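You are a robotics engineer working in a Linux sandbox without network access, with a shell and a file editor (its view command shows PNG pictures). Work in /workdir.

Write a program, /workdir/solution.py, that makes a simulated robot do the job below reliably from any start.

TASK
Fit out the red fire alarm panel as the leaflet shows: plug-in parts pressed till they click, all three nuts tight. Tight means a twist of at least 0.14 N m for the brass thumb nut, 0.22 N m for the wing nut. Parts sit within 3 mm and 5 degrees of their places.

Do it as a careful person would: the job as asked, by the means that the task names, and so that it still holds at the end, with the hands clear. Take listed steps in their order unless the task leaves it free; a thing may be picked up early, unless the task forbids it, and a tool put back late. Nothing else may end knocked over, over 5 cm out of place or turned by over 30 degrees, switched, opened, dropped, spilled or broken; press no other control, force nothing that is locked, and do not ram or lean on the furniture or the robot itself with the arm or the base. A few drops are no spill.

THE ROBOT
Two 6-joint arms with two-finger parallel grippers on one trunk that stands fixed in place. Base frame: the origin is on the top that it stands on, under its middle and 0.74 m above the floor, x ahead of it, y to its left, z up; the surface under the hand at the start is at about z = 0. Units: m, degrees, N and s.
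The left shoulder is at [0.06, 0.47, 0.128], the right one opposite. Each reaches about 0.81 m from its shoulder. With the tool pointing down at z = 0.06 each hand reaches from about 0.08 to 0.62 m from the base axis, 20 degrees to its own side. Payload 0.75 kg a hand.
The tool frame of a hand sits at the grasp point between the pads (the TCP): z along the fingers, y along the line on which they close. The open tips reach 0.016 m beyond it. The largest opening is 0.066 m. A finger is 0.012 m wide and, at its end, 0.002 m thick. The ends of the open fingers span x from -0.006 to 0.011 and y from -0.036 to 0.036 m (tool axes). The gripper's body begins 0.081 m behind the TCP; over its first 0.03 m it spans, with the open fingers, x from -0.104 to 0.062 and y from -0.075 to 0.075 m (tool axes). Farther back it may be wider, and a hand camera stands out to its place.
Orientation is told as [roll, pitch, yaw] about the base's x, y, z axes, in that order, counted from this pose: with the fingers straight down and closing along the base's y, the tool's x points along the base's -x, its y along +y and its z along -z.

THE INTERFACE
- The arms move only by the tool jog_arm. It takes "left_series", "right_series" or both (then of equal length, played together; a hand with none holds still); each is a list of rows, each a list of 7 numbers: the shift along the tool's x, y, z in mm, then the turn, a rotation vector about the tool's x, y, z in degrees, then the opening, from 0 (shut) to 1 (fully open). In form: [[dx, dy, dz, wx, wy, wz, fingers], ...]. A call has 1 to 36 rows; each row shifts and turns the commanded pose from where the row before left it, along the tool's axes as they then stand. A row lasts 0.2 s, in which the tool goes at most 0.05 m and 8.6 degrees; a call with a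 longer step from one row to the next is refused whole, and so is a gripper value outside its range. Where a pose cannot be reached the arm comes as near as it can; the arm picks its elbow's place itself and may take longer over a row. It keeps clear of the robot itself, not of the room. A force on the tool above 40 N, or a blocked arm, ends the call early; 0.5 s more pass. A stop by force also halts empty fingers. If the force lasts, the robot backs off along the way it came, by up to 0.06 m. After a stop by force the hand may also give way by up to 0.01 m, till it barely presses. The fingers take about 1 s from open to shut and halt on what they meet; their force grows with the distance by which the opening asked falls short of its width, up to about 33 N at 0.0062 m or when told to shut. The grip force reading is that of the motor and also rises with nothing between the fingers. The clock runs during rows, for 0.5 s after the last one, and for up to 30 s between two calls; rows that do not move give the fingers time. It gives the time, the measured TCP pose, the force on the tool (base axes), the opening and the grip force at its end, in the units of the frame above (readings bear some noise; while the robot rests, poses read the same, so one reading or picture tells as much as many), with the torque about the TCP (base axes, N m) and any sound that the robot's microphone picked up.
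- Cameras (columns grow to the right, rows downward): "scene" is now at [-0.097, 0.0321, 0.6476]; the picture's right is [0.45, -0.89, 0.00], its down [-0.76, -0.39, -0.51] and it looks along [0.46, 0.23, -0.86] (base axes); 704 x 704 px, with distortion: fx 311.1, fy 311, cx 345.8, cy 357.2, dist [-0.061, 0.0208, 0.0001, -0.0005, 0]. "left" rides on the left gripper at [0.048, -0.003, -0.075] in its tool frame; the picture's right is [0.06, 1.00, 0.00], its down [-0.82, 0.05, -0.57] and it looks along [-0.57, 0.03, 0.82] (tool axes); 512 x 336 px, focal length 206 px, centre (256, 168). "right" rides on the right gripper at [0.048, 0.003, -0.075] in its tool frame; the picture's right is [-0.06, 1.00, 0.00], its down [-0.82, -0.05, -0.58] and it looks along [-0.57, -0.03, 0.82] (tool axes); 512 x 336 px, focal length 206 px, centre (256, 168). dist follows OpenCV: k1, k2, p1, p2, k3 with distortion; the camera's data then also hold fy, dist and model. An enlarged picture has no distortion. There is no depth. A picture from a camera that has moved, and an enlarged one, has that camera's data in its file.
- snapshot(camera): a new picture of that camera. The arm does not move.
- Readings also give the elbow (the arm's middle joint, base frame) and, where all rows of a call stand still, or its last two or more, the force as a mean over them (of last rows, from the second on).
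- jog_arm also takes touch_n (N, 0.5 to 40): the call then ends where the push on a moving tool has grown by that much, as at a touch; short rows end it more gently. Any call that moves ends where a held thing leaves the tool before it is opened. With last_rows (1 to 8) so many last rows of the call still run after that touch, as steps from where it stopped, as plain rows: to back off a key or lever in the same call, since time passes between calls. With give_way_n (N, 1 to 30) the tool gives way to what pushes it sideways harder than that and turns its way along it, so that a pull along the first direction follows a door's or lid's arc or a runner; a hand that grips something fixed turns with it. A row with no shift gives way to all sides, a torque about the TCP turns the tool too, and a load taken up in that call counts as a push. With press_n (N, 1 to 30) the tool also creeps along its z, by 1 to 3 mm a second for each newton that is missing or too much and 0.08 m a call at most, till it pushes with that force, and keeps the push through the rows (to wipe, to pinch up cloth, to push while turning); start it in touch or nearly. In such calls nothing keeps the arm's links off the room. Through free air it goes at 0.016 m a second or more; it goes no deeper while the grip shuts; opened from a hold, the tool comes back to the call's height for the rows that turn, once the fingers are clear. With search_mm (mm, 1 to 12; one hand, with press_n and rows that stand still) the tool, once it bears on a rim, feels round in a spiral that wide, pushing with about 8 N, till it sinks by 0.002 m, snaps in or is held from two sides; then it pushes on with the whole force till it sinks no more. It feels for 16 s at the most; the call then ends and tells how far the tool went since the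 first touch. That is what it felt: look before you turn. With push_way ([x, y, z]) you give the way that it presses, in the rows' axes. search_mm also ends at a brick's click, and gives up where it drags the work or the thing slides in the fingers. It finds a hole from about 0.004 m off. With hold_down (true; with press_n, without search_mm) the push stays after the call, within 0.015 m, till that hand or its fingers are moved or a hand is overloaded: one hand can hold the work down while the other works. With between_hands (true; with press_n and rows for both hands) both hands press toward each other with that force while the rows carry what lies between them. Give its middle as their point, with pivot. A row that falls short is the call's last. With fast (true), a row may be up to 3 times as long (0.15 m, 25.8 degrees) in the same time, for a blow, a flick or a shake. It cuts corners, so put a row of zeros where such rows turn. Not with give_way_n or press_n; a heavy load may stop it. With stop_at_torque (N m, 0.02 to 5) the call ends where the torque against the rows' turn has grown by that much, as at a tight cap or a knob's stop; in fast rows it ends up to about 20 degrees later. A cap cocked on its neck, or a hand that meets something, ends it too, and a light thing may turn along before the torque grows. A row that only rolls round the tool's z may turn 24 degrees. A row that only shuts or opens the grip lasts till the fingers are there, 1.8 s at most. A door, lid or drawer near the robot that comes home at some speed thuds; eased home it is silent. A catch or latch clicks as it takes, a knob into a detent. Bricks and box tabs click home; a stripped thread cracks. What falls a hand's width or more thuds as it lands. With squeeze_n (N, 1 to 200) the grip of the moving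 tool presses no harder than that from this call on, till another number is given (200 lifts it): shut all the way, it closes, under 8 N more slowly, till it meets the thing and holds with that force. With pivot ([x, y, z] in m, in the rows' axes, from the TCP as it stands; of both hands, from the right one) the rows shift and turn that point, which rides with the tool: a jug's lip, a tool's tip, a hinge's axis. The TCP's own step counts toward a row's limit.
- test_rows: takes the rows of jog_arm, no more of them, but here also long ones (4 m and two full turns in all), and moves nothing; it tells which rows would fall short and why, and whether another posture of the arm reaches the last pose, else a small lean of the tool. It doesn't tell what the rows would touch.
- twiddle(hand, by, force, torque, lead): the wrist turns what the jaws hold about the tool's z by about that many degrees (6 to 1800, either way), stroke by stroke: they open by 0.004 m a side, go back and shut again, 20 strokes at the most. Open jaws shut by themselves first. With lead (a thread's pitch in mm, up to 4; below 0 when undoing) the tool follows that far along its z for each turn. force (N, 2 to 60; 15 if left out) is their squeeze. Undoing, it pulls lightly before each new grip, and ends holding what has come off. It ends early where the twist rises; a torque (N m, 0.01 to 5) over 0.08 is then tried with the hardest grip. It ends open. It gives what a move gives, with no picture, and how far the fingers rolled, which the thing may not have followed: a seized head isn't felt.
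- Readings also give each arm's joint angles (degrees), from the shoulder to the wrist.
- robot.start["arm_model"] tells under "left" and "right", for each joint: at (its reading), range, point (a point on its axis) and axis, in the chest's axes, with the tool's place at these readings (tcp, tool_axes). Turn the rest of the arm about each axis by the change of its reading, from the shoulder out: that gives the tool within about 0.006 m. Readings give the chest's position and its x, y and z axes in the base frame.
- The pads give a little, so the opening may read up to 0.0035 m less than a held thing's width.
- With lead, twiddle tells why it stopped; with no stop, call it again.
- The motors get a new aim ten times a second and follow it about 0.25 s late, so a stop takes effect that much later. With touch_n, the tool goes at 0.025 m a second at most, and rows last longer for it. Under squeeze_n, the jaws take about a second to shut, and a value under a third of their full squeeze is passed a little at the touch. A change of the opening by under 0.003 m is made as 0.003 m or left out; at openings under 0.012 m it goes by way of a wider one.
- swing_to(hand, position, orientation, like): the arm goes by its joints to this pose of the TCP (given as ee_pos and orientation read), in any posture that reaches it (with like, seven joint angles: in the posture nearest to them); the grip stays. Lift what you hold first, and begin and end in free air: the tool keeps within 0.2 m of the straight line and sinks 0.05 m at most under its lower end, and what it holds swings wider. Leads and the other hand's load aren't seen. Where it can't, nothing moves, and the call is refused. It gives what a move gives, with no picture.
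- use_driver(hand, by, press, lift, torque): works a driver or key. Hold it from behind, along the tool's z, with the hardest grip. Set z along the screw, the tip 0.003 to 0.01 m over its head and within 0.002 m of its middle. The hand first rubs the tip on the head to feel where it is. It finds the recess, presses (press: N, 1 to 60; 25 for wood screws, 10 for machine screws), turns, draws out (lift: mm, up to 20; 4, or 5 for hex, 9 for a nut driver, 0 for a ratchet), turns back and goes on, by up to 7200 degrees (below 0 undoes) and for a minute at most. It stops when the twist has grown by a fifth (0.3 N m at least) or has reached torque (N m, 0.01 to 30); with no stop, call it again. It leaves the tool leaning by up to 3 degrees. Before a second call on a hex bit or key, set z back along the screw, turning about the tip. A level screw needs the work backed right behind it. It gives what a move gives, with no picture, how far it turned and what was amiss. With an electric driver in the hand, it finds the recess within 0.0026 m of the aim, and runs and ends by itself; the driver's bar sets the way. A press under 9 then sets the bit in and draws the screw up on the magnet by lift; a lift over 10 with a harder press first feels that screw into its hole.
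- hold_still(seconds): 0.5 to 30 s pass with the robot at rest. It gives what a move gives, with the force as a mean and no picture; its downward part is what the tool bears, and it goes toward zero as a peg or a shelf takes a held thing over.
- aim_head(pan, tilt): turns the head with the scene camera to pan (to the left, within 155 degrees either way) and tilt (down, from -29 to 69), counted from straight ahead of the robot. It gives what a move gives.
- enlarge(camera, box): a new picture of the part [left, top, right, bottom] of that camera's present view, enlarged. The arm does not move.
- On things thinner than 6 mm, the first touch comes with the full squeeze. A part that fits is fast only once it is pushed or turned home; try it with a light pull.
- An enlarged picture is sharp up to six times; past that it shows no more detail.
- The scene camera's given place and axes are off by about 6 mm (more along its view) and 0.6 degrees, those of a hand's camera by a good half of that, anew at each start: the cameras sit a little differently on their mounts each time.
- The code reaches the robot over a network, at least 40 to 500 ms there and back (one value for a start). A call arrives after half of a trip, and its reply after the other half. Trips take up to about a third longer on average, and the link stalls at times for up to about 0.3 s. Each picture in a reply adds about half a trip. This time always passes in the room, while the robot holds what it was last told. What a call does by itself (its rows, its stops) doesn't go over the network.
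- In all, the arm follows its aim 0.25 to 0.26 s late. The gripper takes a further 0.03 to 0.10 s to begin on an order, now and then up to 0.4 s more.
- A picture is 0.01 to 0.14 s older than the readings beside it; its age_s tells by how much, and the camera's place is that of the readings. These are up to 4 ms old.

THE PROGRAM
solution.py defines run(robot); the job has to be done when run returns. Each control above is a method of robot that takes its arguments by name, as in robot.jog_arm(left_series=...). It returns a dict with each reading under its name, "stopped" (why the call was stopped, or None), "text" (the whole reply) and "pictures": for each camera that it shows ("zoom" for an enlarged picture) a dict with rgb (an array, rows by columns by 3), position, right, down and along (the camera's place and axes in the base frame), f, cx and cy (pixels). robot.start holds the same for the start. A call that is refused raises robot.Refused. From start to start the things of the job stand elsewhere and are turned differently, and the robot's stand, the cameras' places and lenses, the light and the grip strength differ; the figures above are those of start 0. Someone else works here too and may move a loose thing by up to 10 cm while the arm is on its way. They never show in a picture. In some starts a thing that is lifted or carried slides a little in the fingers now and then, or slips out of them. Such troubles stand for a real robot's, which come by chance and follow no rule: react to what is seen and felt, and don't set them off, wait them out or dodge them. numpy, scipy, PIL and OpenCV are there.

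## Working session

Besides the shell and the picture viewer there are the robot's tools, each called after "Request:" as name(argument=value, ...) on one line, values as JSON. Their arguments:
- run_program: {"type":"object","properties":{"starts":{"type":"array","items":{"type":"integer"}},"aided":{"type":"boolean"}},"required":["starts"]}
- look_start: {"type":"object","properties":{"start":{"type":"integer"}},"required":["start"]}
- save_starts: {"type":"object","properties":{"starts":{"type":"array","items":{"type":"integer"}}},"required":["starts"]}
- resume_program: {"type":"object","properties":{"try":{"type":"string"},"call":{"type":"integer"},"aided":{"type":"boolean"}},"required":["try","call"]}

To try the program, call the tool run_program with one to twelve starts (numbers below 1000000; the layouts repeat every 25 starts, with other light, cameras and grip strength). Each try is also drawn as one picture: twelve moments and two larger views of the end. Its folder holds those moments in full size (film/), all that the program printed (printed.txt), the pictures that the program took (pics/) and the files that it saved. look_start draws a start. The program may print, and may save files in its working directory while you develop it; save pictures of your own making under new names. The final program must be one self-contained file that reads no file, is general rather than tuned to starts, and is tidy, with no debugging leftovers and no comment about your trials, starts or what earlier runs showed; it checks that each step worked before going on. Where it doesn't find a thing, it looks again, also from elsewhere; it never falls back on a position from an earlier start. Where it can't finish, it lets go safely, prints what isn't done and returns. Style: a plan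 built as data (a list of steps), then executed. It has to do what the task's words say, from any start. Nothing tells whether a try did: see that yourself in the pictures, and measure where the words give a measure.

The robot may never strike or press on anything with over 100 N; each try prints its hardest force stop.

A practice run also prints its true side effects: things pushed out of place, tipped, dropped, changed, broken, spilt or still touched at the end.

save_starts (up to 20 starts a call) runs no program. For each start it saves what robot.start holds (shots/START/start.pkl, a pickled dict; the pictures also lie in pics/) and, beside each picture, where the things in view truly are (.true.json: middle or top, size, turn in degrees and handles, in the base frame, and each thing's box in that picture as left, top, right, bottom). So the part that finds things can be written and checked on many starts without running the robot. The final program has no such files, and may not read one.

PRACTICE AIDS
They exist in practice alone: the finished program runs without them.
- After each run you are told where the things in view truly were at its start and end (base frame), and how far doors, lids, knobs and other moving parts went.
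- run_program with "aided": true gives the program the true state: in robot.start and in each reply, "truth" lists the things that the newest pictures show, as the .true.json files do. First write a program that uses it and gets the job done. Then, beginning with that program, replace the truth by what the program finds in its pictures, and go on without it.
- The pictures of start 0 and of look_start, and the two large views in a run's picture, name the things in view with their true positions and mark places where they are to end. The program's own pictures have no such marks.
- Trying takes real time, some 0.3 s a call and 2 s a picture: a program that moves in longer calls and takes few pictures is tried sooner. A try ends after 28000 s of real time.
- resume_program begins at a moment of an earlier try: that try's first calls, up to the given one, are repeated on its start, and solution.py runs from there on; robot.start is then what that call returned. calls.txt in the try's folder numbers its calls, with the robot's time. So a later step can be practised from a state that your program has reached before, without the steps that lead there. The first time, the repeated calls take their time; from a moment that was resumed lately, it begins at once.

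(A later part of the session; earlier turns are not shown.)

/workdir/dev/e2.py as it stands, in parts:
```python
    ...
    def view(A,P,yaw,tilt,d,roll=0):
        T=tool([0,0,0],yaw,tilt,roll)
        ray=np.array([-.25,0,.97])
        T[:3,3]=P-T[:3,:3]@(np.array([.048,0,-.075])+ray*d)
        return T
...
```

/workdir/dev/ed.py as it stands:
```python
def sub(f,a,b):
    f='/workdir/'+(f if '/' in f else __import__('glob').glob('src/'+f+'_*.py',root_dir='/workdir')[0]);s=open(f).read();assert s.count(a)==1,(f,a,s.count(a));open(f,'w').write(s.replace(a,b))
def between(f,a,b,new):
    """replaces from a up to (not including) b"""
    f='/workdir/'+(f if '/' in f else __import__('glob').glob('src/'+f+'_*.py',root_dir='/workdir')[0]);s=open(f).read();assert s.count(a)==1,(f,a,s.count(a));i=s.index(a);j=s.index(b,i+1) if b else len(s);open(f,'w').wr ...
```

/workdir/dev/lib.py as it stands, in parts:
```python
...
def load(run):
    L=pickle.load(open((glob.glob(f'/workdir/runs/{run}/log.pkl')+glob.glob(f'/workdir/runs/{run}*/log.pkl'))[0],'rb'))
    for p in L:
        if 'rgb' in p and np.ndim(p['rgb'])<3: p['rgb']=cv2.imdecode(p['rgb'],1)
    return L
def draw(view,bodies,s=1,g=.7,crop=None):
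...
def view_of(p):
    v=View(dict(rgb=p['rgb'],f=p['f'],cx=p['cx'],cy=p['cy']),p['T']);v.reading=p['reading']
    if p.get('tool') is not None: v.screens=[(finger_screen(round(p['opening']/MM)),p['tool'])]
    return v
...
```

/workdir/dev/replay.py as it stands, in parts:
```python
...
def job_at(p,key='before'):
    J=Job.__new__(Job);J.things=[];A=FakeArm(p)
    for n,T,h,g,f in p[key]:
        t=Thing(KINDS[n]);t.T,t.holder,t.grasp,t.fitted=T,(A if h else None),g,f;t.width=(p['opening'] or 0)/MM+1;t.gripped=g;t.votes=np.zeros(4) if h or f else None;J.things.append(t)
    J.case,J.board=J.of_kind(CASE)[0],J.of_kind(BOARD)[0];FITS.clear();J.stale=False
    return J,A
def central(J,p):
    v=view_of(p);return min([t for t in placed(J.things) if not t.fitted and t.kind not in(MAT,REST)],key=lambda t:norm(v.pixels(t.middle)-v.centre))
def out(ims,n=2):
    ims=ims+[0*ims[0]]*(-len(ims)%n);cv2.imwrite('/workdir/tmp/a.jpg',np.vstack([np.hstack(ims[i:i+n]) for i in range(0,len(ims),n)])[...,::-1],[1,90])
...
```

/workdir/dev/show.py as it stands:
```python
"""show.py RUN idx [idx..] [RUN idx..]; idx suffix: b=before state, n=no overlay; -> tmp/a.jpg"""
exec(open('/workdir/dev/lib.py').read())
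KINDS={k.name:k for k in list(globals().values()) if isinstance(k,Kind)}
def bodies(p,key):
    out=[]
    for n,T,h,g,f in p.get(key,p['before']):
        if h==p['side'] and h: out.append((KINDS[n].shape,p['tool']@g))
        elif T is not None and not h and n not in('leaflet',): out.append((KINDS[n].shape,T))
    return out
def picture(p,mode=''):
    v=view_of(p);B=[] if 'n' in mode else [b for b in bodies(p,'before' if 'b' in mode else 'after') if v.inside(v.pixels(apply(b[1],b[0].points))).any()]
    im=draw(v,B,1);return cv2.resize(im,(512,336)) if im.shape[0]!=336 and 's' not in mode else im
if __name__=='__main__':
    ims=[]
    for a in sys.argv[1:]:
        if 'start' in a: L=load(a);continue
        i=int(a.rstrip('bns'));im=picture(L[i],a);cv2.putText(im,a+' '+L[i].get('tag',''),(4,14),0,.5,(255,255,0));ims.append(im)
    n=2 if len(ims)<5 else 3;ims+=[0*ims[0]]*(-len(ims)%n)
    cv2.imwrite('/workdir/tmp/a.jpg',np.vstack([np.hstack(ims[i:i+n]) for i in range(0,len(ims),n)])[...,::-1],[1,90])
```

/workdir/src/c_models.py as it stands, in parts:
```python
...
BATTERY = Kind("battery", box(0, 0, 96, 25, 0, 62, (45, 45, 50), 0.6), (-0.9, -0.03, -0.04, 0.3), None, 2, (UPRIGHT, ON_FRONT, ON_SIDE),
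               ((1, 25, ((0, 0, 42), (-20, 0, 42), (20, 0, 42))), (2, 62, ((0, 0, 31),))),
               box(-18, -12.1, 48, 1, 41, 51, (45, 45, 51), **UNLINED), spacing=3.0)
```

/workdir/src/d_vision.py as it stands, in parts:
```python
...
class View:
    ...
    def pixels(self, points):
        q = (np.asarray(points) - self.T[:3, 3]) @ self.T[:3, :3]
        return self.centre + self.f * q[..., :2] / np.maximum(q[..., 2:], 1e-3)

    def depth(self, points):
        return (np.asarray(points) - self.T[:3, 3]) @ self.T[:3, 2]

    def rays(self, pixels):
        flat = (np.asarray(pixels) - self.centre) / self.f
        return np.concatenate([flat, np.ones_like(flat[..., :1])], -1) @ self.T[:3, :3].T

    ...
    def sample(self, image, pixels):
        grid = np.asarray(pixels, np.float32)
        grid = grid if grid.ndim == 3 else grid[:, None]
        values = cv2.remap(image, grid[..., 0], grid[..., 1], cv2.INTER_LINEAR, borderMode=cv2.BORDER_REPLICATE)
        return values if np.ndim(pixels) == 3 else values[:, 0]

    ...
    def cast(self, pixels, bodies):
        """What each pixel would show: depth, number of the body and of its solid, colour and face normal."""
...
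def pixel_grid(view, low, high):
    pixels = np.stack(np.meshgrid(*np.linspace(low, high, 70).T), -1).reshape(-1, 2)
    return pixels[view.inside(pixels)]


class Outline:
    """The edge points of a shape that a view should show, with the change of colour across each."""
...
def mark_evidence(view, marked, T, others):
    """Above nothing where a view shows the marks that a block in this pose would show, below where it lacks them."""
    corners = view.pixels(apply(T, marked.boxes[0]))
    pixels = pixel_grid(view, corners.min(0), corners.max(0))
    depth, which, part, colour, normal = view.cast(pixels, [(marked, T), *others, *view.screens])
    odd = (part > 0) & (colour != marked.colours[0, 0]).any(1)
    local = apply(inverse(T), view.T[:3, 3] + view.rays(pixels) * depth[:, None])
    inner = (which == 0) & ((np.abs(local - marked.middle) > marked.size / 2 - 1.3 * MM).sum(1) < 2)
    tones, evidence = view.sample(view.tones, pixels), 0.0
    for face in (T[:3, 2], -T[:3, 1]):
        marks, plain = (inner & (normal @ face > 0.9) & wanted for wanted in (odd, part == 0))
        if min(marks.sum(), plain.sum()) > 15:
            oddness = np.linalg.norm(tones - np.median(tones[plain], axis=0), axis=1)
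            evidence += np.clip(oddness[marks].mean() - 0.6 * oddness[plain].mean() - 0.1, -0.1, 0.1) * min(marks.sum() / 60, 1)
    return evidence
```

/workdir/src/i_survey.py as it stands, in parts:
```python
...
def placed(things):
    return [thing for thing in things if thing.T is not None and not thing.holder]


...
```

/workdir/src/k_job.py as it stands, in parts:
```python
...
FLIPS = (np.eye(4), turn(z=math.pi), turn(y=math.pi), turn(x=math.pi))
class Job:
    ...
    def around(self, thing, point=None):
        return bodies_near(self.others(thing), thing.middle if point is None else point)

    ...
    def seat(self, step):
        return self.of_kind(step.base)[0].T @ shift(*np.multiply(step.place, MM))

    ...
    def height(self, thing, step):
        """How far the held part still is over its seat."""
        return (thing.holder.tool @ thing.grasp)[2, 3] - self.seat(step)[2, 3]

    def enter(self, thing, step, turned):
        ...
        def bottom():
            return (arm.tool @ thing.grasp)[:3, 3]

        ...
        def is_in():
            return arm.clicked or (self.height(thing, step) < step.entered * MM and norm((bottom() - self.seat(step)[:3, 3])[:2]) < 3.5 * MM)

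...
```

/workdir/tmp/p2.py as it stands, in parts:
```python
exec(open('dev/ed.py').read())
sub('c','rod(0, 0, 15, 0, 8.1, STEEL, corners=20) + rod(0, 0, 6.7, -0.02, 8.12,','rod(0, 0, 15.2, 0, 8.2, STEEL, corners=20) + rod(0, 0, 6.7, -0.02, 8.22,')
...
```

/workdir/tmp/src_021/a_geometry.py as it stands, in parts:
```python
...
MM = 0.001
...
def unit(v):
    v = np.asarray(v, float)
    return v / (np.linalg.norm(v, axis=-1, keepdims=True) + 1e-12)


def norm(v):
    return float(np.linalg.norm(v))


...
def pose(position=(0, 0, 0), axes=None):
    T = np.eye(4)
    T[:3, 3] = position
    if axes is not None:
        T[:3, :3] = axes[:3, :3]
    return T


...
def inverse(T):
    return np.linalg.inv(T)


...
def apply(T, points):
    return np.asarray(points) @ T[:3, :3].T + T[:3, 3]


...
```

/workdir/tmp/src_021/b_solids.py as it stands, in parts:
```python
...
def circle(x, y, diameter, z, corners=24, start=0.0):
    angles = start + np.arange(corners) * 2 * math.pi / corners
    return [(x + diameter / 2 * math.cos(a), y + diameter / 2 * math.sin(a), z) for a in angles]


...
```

```bash
cd /workdir && python3 - <<'E'
exec(open('dev/ed.py').read())
sub('k','''            return arm.clicked or (self.height(thing, step) < step.entered * MM and norm((bottom() - self.seat(step)[:3, 3])[:2]) < 3.5 * MM)''','''            deep = self.height(thing, step) < max(step.entered * MM, 0.4 * mouth)
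            return arm.clicked or (deep and norm((bottom() - self.seat(step)[:3, 3])[:2]) < 3.5 * MM)''')
E
cat > tmp/t41.py <<'E'
exec(open('/workdir/dev/replay.py').read())
R=collections.defaultdict(list)
for run in [f'021_start{k}' for k in range(13,24)]+[f'019_start{k}' for k in range(12)]:
    L=pickle.load(open(f'/workdir/runs/{run}/log.pkl','rb'));prev=None
    for i,p in enumerate(L):
        tag=p.get('tag','')
        if tag.startswith('sight') and any(s in tag for s in('plug','relay','fuse')) and prev!=tag:
            p=dict(p);p['rgb']=cv2.imdecode(p['rgb'],1);J,A=job_at(p,'after');v=view_of(p)
            t=min([t for t in placed(J.things) if t.kind.name==tag[6:]],key=lambda t:norm(v.pixels(t.middle)-v.centre))
            m=pose(t.kind.middle);o=J.around(t);e=np.array([mark_evidence(v,t.kind.close,t.T@m@f@inverse(m),o) for f in FLIPS])
            R[t.kind.name].append((run[2:3]+'_'+run[9:],i,t.T[2,2]>.9,e))
        prev=tag
pickle.dump(R,open('/workdir/tmp/marks.pkl','wb'))
for n,rs in R.items():
    for up in (True,False):
        r=[x for x in rs if x[2]==up];alt=(1,2,3) if 'plug' in n else (2,3)
        mg=np.array([x[3][0]-x[3][list(alt)].max() for x in r])
        print(n,'upright' if up else 'lying',len(r),'margin pct',np.percentile(mg*100,(5,25,50,75)).round(),[(x[0],x[1],(x[3]*100).round().astype(int).tolist()) for x,m in zip(r,mg) if m<-.015])
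E
python3 tmp/t41.py; grep -h "marks" runs/021*/trace.txt runs/019*/trace.txt | grep -v None | grep -c FLIP
```

```text
0Traceback (most recent call last):
  File "/workdir/tmp/t41.py", line 10, in <module>
    m=pose(t.kind.middle);o=J.around(t);e=np.array([mark_evidence(v,t.kind.close,t.T@m@f@inverse(m),o) for f in FLIPS])
                                                    ~~~~~~~~~~~~~^^^^^^^^^^^^^^^^^^^^^^^^^^^^^^^^^^^^^
  File "/workdir/src/d_vision.py", line 350, in mark_evidence
    tones, evidence = view.sample(view.tones, pixels), 0.0
                      ~~~~~~~~~~~^^^^^^^^^^^^^^^^^^^^
  File "/workdir/src/d_vision.py", line 87, in sample
    values = cv2.remap(image, grid[..., 0], grid[..., 1], cv2.INTER_LINEAR, borderMode=cv2.BORDER_REPLICATE)
cv2.error: OpenCV(4.12.0) /io/opencv/modules/imgproc/src/imgwarp.cpp:1703: error: (-215:Assertion failed) !_map1.empty() in function 'remap'
```

```bash
cd /workdir && python3 - <<'E'
exec(open('dev/ed.py').read())
sub('d','''    pixels = pixel_grid(view, corners.min(0), corners.max(0))
    depth, which''','''    pixels = pixel_grid(view, corners.min(0), corners.max(0))
    if not len(pixels):
        return 0.0
    depth, which''')
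E
python3 tmp/t41.py
```

```text
orange plug upright 21 margin pct [0. 0. 0. 1.] []
orange plug lying 42 margin pct [-2.  0.  6.  7.] [('1_13', 81, [0, -5, 0, 2]), ('1_17', 108, [0, 6, 0, -5]), ('1_21', 81, [0, 2, -10, -20]), ('9_6', 81, [-1, -5, 0, 2]), ('9_9', 100, [10, 13, 0, -1])]
blue plug upright 23 margin pct [0. 0. 0. 0.] []
blue plug lying 34 margin pct [-4.  0.  5.  7.] [('1_14', 109, [-7, -8, 0, -3]), ('1_21', 97, [0, 2, -3, -7]), ('9_6', 96, [0, 10, 0, 3])]
yellow plug upright 21 margin pct [0. 0. 0. 0.] []
yellow plug lying 34 margin pct [-1.  5.  7.  8.] [('1_17', 141, [0, -5, 0, 4])]
white plug upright 22 margin pct [-0.  0.  0.  0.] [('1_13', 136, [-9, -9, 0, 0])]
white plug lying 53 margin pct [-10.  -5.  -1.   1.] [('1_13', 128, [0, 6, 0, -1]), ('1_13', 132, [-10, -17, 0, -8]), ('1_13', 146, [0, 0, 7, 7]), ('1_13', 150, [-3, -3, 0, 0]), ('1_14', 141, [-4, -9, 0, -10]), ('1_16', 152, [-2, -5, 0, -8]), ('1_17', 161, [-4, -11, 0, -10]), ('1_18', 171, [-5, -11, 0, -10]), ('1_21', 131, [-3, -7, 0, -10]), ('1_22', 134, [-3, -8, 0, -7]), ('1_22', 142, [-10, -12, 0, -10]), ('1_23', 125, [-4, -8, 0, -6]), ('1_23', 129, [-10, -18, 0, -8]), ('9_1', 137, [-10, -18, 0, -8]), ('9_1', 141, [-12, -5, -9, 0]), ('9_1', 145, [-18, -10, -10, 0]), ('9_1', 149, [-5, -12, 0, -8]), ('9_1', 157, [0, 0, 10, 10]), ('9_1', 161, [-8, -8, 0, 0]), ('9_2', 125, [0, -8, 6, 0]), ('9_4', 143, [-3, -7, 0, -10]), ('9_5', 167, [-2, -7, 0, -8]), ('9_6', 133, [-4, -7, 0, -10]), ('9_7', 132, [-6, -12, 0, -8]), ('9_10', 122, [-4, -8, 0, -10]), ('9_11', 132, [0, 2, -10, -3])]
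relay upright 44 margin pct [ 2. 10. 10. 10.] []
relay lying 72 margin pct [ 0.  0. 10. 10.] [('9_3', 165, [-5, -5, 0, 0]), ('9_4', 173, [-10, -10, 0, 0]), ('9_9', 186, [-10, -10, 0, 0])]
fuse upright 43 margin pct [ 1. 10. 10. 10.] []
fuse lying 65 margin pct [ 0.  0. 10. 10.] []
```

```bash
cd /workdir && cat > tmp/t42.py <<'E'
exec(open('/workdir/dev/replay.py').read())
ims=[];cache={}
for a in sys.argv[2:]:
    if 'start' in a: L=pickle.load(open(f'/workdir/runs/{a}/log.pkl','rb'));run=a;continue
    p=dict(L[int(a)]);p['rgb']=cv2.imdecode(p['rgb'],1);J,A=job_at(p,'after');v=view_of(p)
    cs=[t for t in J.things if sys.argv[1] in t.kind.name and t.T is not None]
    for t in cs:
        if t.holder: t.T=p['tool']@t.grasp
    t=min(cs,key=lambda t:norm(v.pixels(t.middle)-v.centre));c=v.pixels(t.middle);s=int(v.f/v.depth(t.middle)*.045)
    im=cv2.resize(cv2.getRectSubPix((255*(v.rgb/255.)**.7).astype('u1'),(s,s),tuple(map(float,c))),(230,230),interpolation=cv2.INTER_CUBIC)
    m=pose(t.kind.middle);e=np.array([mark_evidence(v,t.kind.close,t.T@m@f@inverse(m),J.around(t)) for f in FLIPS])
    o=Outline(v,t.kind.close,t.T,[],most=70)
    for q in (o.pixels-c)*230/s+115: cv2.circle(im,tuple(q.astype(int).tolist()),1,(255,0,255),-1)
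    cv2.putText(im,f'{run[1:3]}_{run[9:]} #{a} {(e*100).round().astype(int)}',(2,12),0,.42,(255,255,0));ims.append(im)
out(ims,6)
E
python3 tmp/t42.py white 021_start13 127 128 132 136 021_start22 129 134 142 021_start23 125 129 019_start1 137 141 145 021_start14 141 021_start16 152 021_start17 161 019_start2 125 019_start4 143 019_start11 132; cp tmp/a.jpg tmp/b.jpg;  python3 tmp/t42.py relay 019_start3 164 165 166 019_start4 172 173 174 019_start9 185 186 187; python3 -c "
import cv2,numpy as np
cv2.imwrite('/workdir/tmp/a.jpg',np.vstack([cv2.imread('/workdir/tmp/b.jpg'),cv2.imread('/workdir/tmp/a.jpg')]))"
```

```text
(no output)
```

View /workdir/tmp/a.jpg

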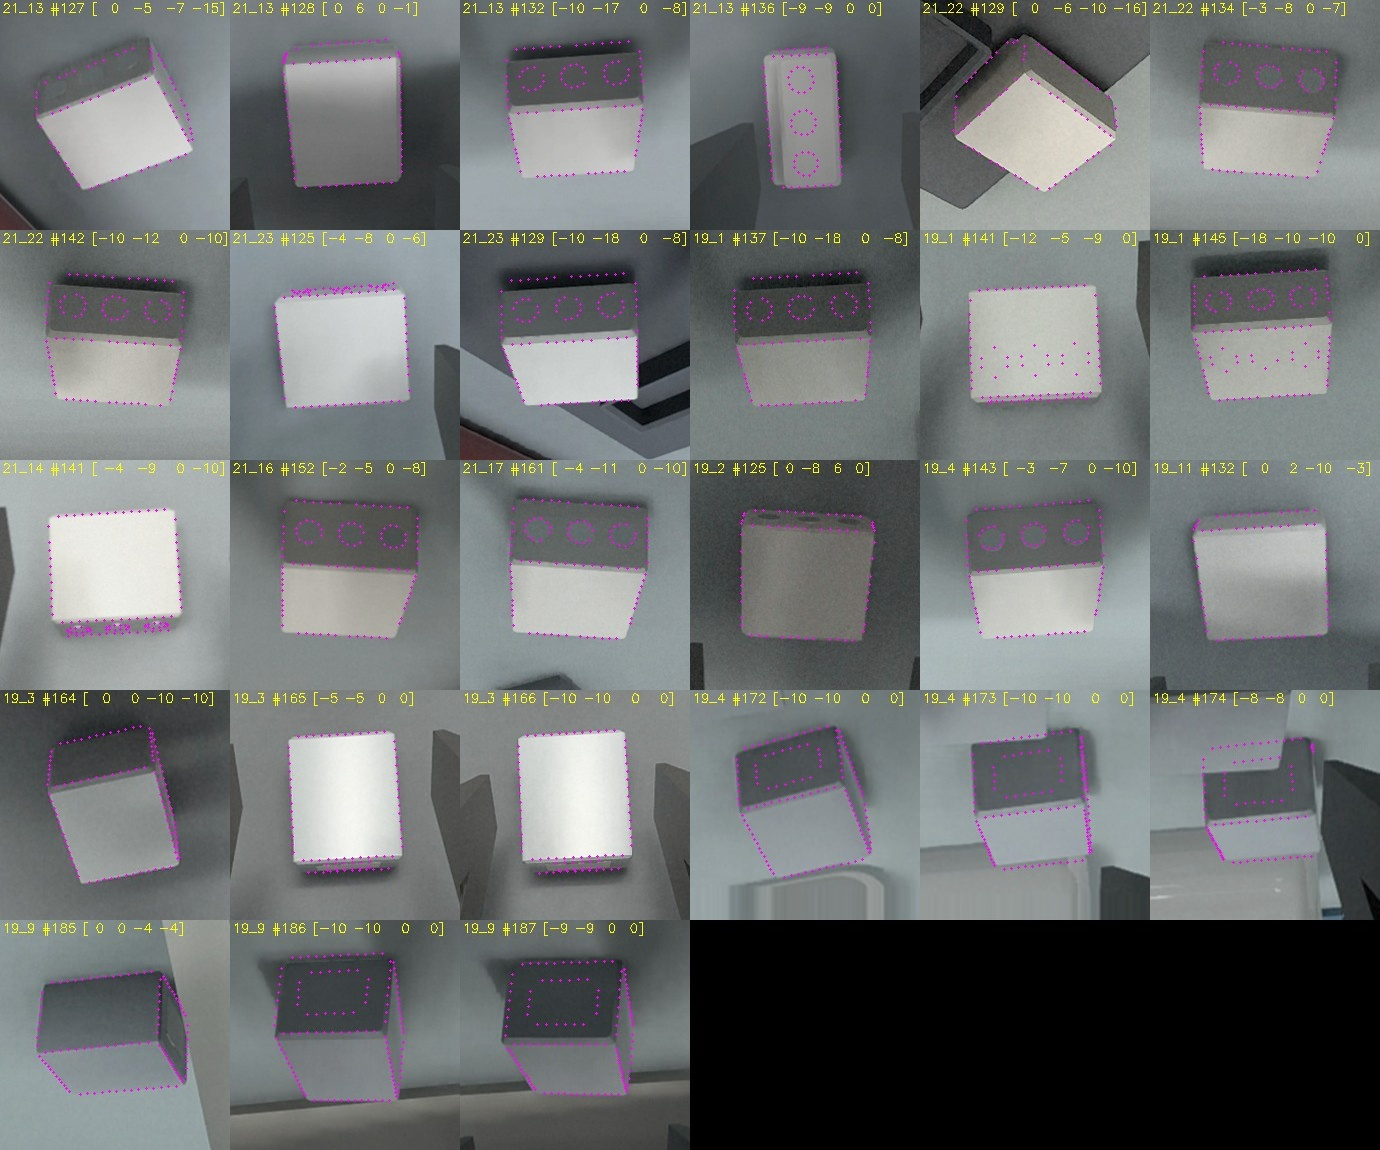

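```bash
cd /workdir && cat > tmp/t43.py <<'E'
exec(open('/workdir/dev/replay.py').read())
def stats(view, marked, T, others):
    corners = view.pixels(apply(T, marked.boxes[0]))
    pixels = pixel_grid(view, corners.min(0), corners.max(0))
    if not len(pixels): return []
    depth, which, part, colour, normal = view.cast(pixels, [(marked, T), *others, *view.screens])
    odd = (part > 0) & (colour != marked.colours[0, 0]).any(1)
    local = apply(inverse(T), view.T[:3, 3] + view.rays(pixels) * depth[:, None])
    inner = (which == 0) & ((np.abs(local - marked.middle) > marked.size / 2 - 1.3 * MM).sum(1) < 2)
    mm=MM*view.f/view.depth(apply(T,marked.middle))
    tones = view.sample(view.tones, pixels);soft=view.sample(cv2.GaussianBlur(view.tones,(0,0),.25*mm),pixels);res=[]
    for fi,face in enumerate((T[:3, 2], -T[:3, 1])):
        marks, plain = (inner & (normal @ face > 0.9) & wanted for wanted in (odd, part == 0))
        if min(marks.sum(), plain.sum()) > 15:
            o = np.linalg.norm(tones - np.median(tones[plain], axis=0), axis=1);old=o[marks].mean() - 0.6 * o[plain].mean()
            X=np.c_[np.ones(len(local)),(local-marked.middle)/MM/10];X=np.c_[X,X[:,1:]**2];w=plain*1.
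            for _ in range(3):
                r=np.linalg.norm(soft-X@np.linalg.lstsq(X*w[:,None],soft*w[:,None],rcond=1e-2)[0],axis=1);w=plain/(1+(r/.03)**2)
            cos=float(face@unit(view.T[:3,3]-apply(T,marked.middle)))
            sel=marks|plain;lo,hi=pixels[sel].min(0),pixels[sel].max(0)
            res.append((fi,old,np.median(r[marks]),np.median(r[plain]),cos,marks.sum(),cv2.resize(cv2.getRectSubPix((255*(view.rgb/255.)**.7).astype('u1'),(int(30*mm),)*2,tuple(map(float,(lo+hi)/2))),(92,92),interpolation=cv2.INTER_AREA)))
    return res
if __name__=='__main__':
  R=[]
  for run in [f'021_start{k}' for k in range(13,24)]+[f'019_start{k}' for k in range(12)]:
    L=pickle.load(open(f'/workdir/runs/{run}/log.pkl','rb'));prev=None
    for i,p in enumerate(L):
        tag=p.get('tag','')
        if tag=='examined' or tag.startswith('sight') and prev!=tag:
            ch=[j for j,(a,b) in enumerate(zip(p['before'],p['after'])) if b[1] is not None and a[1] is not None and not np.allclose(a[1],b[1])]
            if ch:
                p=dict(p);p['rgb']=cv2.imdecode(p['rgb'],1);J,A=job_at(p,'after');v=view_of(p)
                t=min([J.things[j] for j in ch],key=lambda t:norm(v.pixels(t.middle)-v.centre))
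                if t.kind.marked and t.kind is not BATTERY:
                    m=pose(t.kind.middle);o=J.around(t)
                    for h,f in enumerate(FLIPS[:4 if t.kind.turns==1 else 3:1 if t.kind.turns==1 else 2]):
                        for s in stats(v,t.kind.close,t.T@m@f@inverse(m),o):
                            if s[0]==1 or h in(0,2): R.append((t.kind.name,run[2:3]+'_'+run[9:],i,tag[:2],h,*s))
        prev=tag
  pickle.dump(R,open('/workdir/tmp/marks.pkl','wb'))
E
python3 tmp/t43.py; cat > tmp/t44.py <<'E'
exec(open('/workdir/dev/replay.py').read())
R=pickle.load(open('/workdir/tmp/marks.pkl','rb'))
rs=sorted([r for r in R if sys.argv[1] in r[0] and r[5]==int(sys.argv[2])],key=lambda r:(r[7]+.004)/(r[8]+.008));a,b=map(int,sys.argv[3:5]);print(len(rs));ims=[]
for r in rs[a:b]:
    im=r[-1].copy();cv2.putText(im,f'{r[6]*100:.0f} {r[7]*100:.1f}/{r[8]*100:.1f}',(1,9),0,.33,(255,255,0));cv2.putText(im,f'{(r[7]+.004)/(r[8]+.008):.1f} c{r[9]*10:.0f} h{r[4]}{r[3]}',(1,89),0,.33,(0,255,255));ims.append(im)
out(ims,15)
E
python3 tmp/t44.py white 0 0 135
```

```text
97
```

View /workdir/tmp/a.jpg

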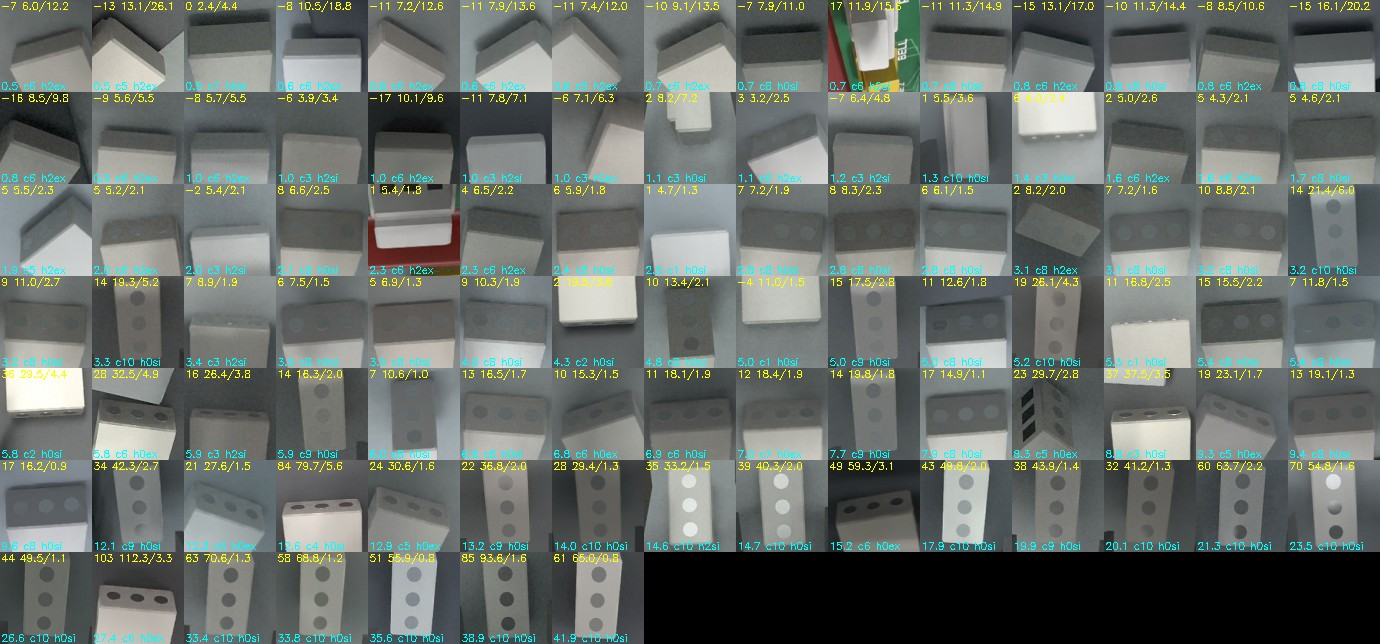

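```bash
cd /workdir && python3 - <<'E'
exec(open('/workdir/dev/replay.py').read())
R=pickle.load(open('/workdir/tmp/marks.pkl','rb'));ims=[]
q=lambda r:(r[7]+.004)/(r[8]+.008)
for n,fi in (('relay',0),('fuse',0),('orange',0),('blue',0),('yellow',0),('plug',1)):
    rs=sorted([r for r in R if n in r[0] and r[5]==fi],key=q)
    print(n,fi,len(rs),np.histogram([q(r) for r in rs],(0,.7,1,1.3,1.6,2,2.5,3,4,6,999))[0])
    j=int(np.searchsorted([q(r) for r in rs],1.9));m=30 if n in('relay','fuse','plug') else 15
    for r in rs[max(j-m//2,0):][:m]:
        im=r[-1].copy();cv2.putText(im,f'{r[6]*100:.0f} {r[7]*100:.1f}/{r[8]*100:.1f}',(1,9),0,.33,(255,255,0));cv2.putText(im,f'{q(r):.1f} c{r[9]*10:.0f} h{r[4]}{r[3]}',(1,89),0,.33,(0,255,255));ims.append(im)
out(ims,15)
E
```

```text
relay 0 109 [ 0  0  0  1  0  0  3  6  7 92]
fuse 0 108 [ 0  0  0  0  0  3  4  9 12 80]
orange 0 78 [ 8  4  4  1  1  0  0  0  4 56]
blue 0 72 [ 6  3  0  1  1  2  0  2  7 50]
yellow 0 71 [ 3  6  3  1  0  0  2  0  3 53]
plug 1 526 [ 11  56 115 164 112  46  10   4   0   8]
```

View /workdir/tmp/a.jpg

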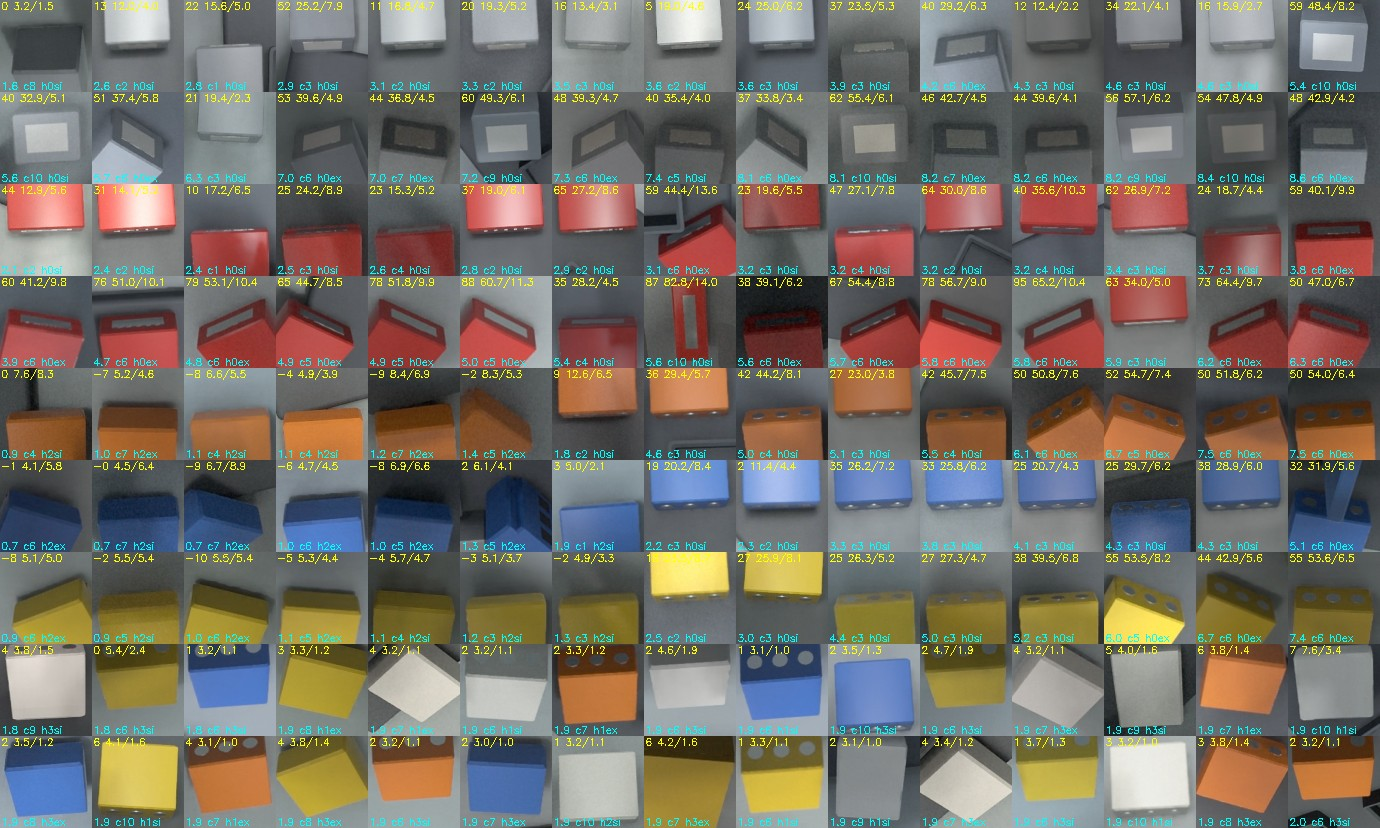

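```bash
cd /workdir && sed -i 's|X=np.c_\[np.ones(len(local)),(local-marked.middle)/MM/10\];X=np.c_\[X,X\[:,1:\]\*\*2\];w=plain\*1.|u,v=((pixels-pixels[plain].mean(0))/mm/10).T;X=np.c_[u*0+1,u,v,u*u,u*v,v*v];w=plain*1.|; s|rcond=1e-2|rcond=None|; s|for h,f in enumerate(FLIPS\[:4 if t.kind.turns==1 else 3:1 if t.kind.turns==1 else 2\]):|for h,f in enumerate(FLIPS):|' tmp/t43.py && python3 tmp/t43.py && python3 - <<'E'
exec(open('/workdir/dev/replay.py').read())
R=pickle.load(open('/workdir/tmp/marks.pkl','rb'));ims=[]
q=lambda r:(r[7]+.004)/(r[8]+.008)
for n,fi in (('relay',0),('fuse',0),('white',0),('orange',0),('blue',0),('yellow',0),('plug',1)):
    rs=sorted([r for r in R if n in r[0] and r[5]==fi],key=q)
    print(n,fi,len(rs),np.histogram([q(r) for r in rs],(0,.7,1,1.3,1.6,2,2.5,3,4,6,999))[0])
    j=int(np.searchsorted([q(r) for r in rs],1.7));m=30 if n in('white',) else 15
    for r in rs[max(j-m//2,0):][:m]:
        im=r[-1].copy();cv2.putText(im,f'{r[6]*100:.0f} {r[7]*100:.1f}/{r[8]*100:.1f}',(1,9),0,.33,(255,255,0));cv2.putText(im,f'{q(r):.1f} c{r[9]*10:.0f} h{r[4]}{r[3]}',(1,89),0,.33,(0,255,255));ims.append(im)
out(ims,15)
E
```

```text
relay 0 151 [ 2 27 11  2  0  2  0  1 10 96]
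fuse 0 137 [ 1 15 10  3  2  2  3  7 10 84]
white 0 97 [16  8  5  1  2  8  4 11 13 29]
orange 0 78 [ 9  4  3  2  0  0  0  0  3 57]
blue 0 72 [ 6  3  2  0  0  0  2  2  7 50]
yellow 0 71 [ 7  3  3  0  0  1  1  0  3 53]
plug 1 526 [ 50 358  79  15   9   5   1   1   0   8]
```

View /workdir/tmp/a.jpg

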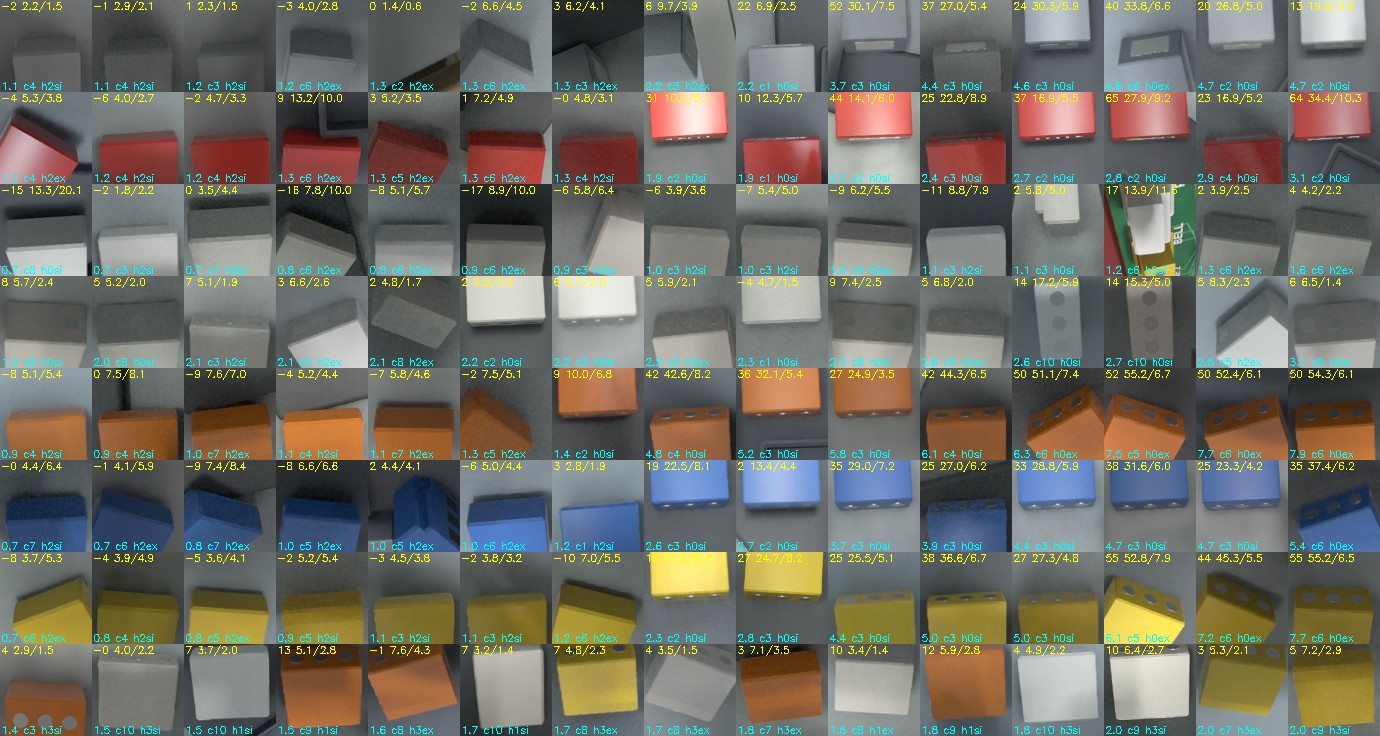

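```bash
cd /workdir && python3 - <<'E'
exec(open('dev/ed.py').read())
between('d','''    tones, evidence = view.sample(view.tones, pixels), 0.0''','','''    mm = MM * view.f / view.depth(apply(T, marked.middle))
    tones, evidence = view.sample(cv2.GaussianBlur(view.tones, (0, 0), mm / 4), pixels), 0.0
    for face, by_chance in ((T[:3, 2], 1.55), (-T[:3, 1], 2.8)):
        marks, plain = (inner & (normal @ face > 0.9) & wanted for wanted in (odd, part == 0))
        if min(marks.sum(), plain.sum()) > 15:
            u, v = ((pixels - pixels[plain].mean(0)) / mm / 10).T
            shading, weights = np.c_[np.ones_like(u), u, v, u * u, u * v, v * v], plain[:, None]
            for _ in range(3):
                oddness = np.linalg.norm(tones - shading @ np.linalg.lstsq(shading * weights, tones * weights, rcond=None)[0], axis=1)
                weights = (plain / (1 + (oddness / 0.03) ** 2))[:, None]
            contrast = (np.percentile(oddness[marks], 60) + 0.004) / (np.percentile(oddness[plain], 60) + 0.008)
            facing = face @ unit(view.T[:3, 3] - apply(T, marked.middle))
            evidence += 0.15 * np.clip(math.log(contrast / by_chance), -0.6, 1) * np.clip(2 * facing, 0, 1) * min(marks.sum() / 60, 1)
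    return evidence
''')
E
sed -i "s/any(s in tag for s in('plug','relay','fuse'))/any(s in tag for s in('plug','relay','fuse','battery','buzzer'))/; s/alt=(1,2,3) if 'plug' in n else (2,3)/alt=(2,3)/; s/x\[3\]\[0\]-x/x[3][:2].max()-x/" tmp/t41.py && python3 tmp/t41.py; tail -c 300 src/d_vision.py | cat -A | tail -3 | cut -c1-60
```

```text
orange plug upright 21 margin pct [15. 15. 15. 15.] []
orange plug lying 42 margin pct [ 0.  6. 15. 15.] []
blue plug upright 23 margin pct [15. 15. 15. 15.] []
blue plug lying 34 margin pct [ 0.  1. 12. 15.] []
yellow plug upright 21 margin pct [15. 15. 15. 15.] []
yellow plug lying 34 margin pct [ 0.  6. 15. 15.] []
white plug upright 22 margin pct [ 7. 15. 15. 15.] [('1_13', 136, [-9, -9, 0, 0])]
white plug lying 53 margin pct [-9.  0.  4. 13.] [('1_13', 132, [-9, -18, 0, -9]), ('1_22', 138, [0, -9, 2, -7]), ('1_22', 142, [-9, -18, 0, -9]), ('1_23', 129, [-9, -18, 0, -9]), ('9_1', 137, [-9, -18, 0, -9]), ('9_1', 145, [-18, -9, 5, 0]), ('9_1', 157, [0, 0, 15, 15]), ('9_1', 161, [-3, -3, 0, 0]), ('9_2', 125, [0, -9, 9, 0])]
relay upright 44 margin pct [ 2. 15. 15. 15.] []
relay lying 72 margin pct [ 0.  0.  8. 15.] [('9_4', 173, [-9, -9, 0, 0]), ('9_9', 186, [-8, -8, 0, 0])]
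buzzer upright 22 margin pct [14. 15. 15. 15.] []
            facing = face @ unit(view.T[:3, 3] - apply(T, ma
            evidence += 0.15 * np.clip(math.log(contrast / b
    return evidence$Traceback (most recent call last):
  File "/workdir/tmp/t41.py", line 18, in <module>
    print(n,'upright' if up else 'lying',len(r),'margin pct',np.percentile(mg*100,(5,25,50,75)).round(),[(x[0],x[1],(x[3]*100).round().astype(int).tolist()) for x,m in zip(r,mg) if m<-.015])
                                                             ~~~~~~~~~~~~~^^^^^^^^^^^^^^^^^^^^^
    return _quantile_unchecked(
        a, q, axis, out, overwrite_input, method, keepdims, weights)
    return _ureduce(a,
                    func=_quantile_ureduce_func,
    ...<5 lines>...
                    overwrite_input=overwrite_input,
                    method=method)
    r = func(a, **kwargs)
    result = _quantile(arr,
                       quantiles=q,
    ...<2 lines>...
                       out=out,
                       weights=wgt)
    slices_having_nans = np.isnan(arr[-1, ...])
                                  ~~~^^^^^^^^^
IndexError: index -1 is out of bounds for axis 0 with size 0
```

```bash
cd /workdir && python3 - <<'E'
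import pickle,numpy as np
R=pickle.load(open('/workdir/tmp/marks.pkl','rb'))
for n in ('fuse','battery'):
  for up in (True,False):
    r=[x for x in R[n] if x[2]==up]
    if r: mg=np.array([x[3][:2].max()-x[3][2:].max() for x in r]);print(n,up,len(r),np.percentile(mg*100,(5,25,50,75)).round(),[(x[0],x[1],(x[3]*100).round().astype(int).tolist()) for x,m in zip(r,mg) if m<-.015])
E
grep -h "marks" runs/021*/trace.txt | wc -l; for a in "4 172" "9 185"; do set -- $a; n=$(grep -n "#$2 " runs/019_start$1/trace.txt | head -1 | cut -d: -f1); sed -n "$((n-2)),$((n+90))p" runs/019_start$1/trace.txt | grep "sight\|marks\|route\|STEP\|TROUBLE\|HEARD" | cut -c1-150 | head -16; echo; done
```

```text
fuse True 43 [ 2. 15. 15. 15.] []
fuse False 65 [ 0.  0.  6. 15.] []
battery True 31 [0. 0. 0. 0.] []
battery False 2 [0. 0. 0. 0.] []
179
  sight #172 [0.67, 0.67, 0.67, 0.64] [-0.6  1.4  0.2  0.2  0.6  0.8] at [ 335.7 -460.9    7.6] low -0.0
   marks None [10. 10.  0.  0.] 
 route relay r station  cost 6.6 w=20 cpu 94
  sight #173 [0.68, 0.68, 0.68, 0.56] [-0.2 -0.3 -1.3  0.8  0.2  0.2] at [ 335.5 -461.1    6.3] low -1.6
  sight #174 [0.63, 0.59] [ 0.2  0.8  0.9 -0.8 -0.1  0.2] at [ 335.6 -460.3    7.2] low -0.5
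 route relay r station  cost 4.7 w=20 cpu 96
 route relay r seat  cost 1.0 w=20 cpu 98
  sight #177 [0.65, 0.65, 0.65, 0.6] [ 0.2 -0.3  0.4  1.1 -0.3 -0.4] at [ 160.7 -160.6   12.4] low 0.2
  sight #178 [0.53, 0.53, 0.53, 0.53] [-0.1 -0.1 -0.5 -0.9  0.3  0.2] at [ 160.6 -160.7   11.9] low -0.1
 route relay r seat  cost 0.4 w=20 cpu 98
   marks [10. 10.  0.  0.] [20. 20.  0.  0.] 
   HEARD [('heard', 'snap')] 1138.0
STEP 10 relay 0.01142s
 route relay r station  cost 7.9 w=20 cpu 101
  sight #184 [0.58, 0.58, 0.59, 0.49] [-0.3 -0.6 -1.6 -1.5  0.9  0.9] at [ 340.5 -509.1    5.5] low -2.9
   marks None [  0.   0. -10. -10.] FLIP

  sight #185 [0.75, 0.75, 0.76, 0.66] [ 1.5 -0.7 -0.   2.4 -0.2  1.7] at [599.1  37.3   7. ] low -0.9
   marks None [ 0.  0. -3. -3.] FLIP
 route relay r station askew cost 21.1 w=28.0 cpu 109
  sight #186 [0.56, 0.56, 0.56, 0.49] [-1.7  0.5  1.8  1.2  0.  -0.8] at [597.4  37.8   8.8] low 0.7
  sight #187 [0.43, 0.44, 0.44, 0.4] [ 1.   2.  -0.7 -2.2  0.7 -0.3] at [598.4  39.8   8.1] low 0.5
 route relay r station askew cost 10.4 w=21 cpu 113
 route relay r station  cost 6.2 w=20 cpu 114
  sight #191 [0.76, 0.76, 0.76, 0.69] [-2.7 -0.3  1.1 -1.1 -3.  -9.3] at [277.5   0.1  14.9] low 6.6
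   marks None [  0.   0. -10. -10.] FLIP
 route relay r station  cost 6.1 w=20 cpu 116
  sight #192 [0.75, 0.75, 0.76, 0.66] [ 1.   0.4 -0.4  0.4  1.2 -0.2] at [278.5   0.5  14.6] low 6.5
  sight #193 [0.7, 0.64] [-0.1 -0.1  0.2 -0.1  0.3 -0. ] at [278.4   0.4  14.8] low 6.7
 route relay r station  cost 4.5 w=20 cpu 117
 route relay l seat  cost 0.9 w=20 cpu 117
  sight #196 [0.56, 0.56, 0.55, 0.54] [ 0.1  1.  -0.1 -0.  -0.1 -0. ] at [159.8   2.   11.9] low -0.1
  sight #197 [0.53, 0.53, 0.53, 0.51] [-0.1 -0.1 -0.1 -0.  -0.1 -0.2] at [159.7   1.9  11.9] low -0.2
```

```bash
cd /workdir && python3 - <<'E'
exec(open('/workdir/dev/replay.py').read())
ims=[]
for run in [f'021_start{k}' for k in (13,14,16,20,21,22,23)]:
    L=pickle.load(open(f'/workdir/runs/{run}/log.pkl','rb'));prev=None
    for i,p in enumerate(L):
        if p.get('tag')=='examined':
            p=dict(p);p['rgb']=cv2.imdecode(p['rgb'],1);J,A=job_at(p,'after');v=view_of(p);t=central(J,p)
            if t.kind is BATTERY:
                m=pose(t.kind.middle);e=np.array([mark_evidence(v,t.kind.close,t.T@m@f@inverse(m),J.around(t)) for f in FLIPS])
                im=cv2.resize(draw(v,[t.body]),(340,223));cv2.putText(im,f'{run[9:]} {(e*100).round()}',(2,12),0,.45,(255,255,0));ims.append(im)
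out(ims[:12],4)
E
```

```text
(no output)
```

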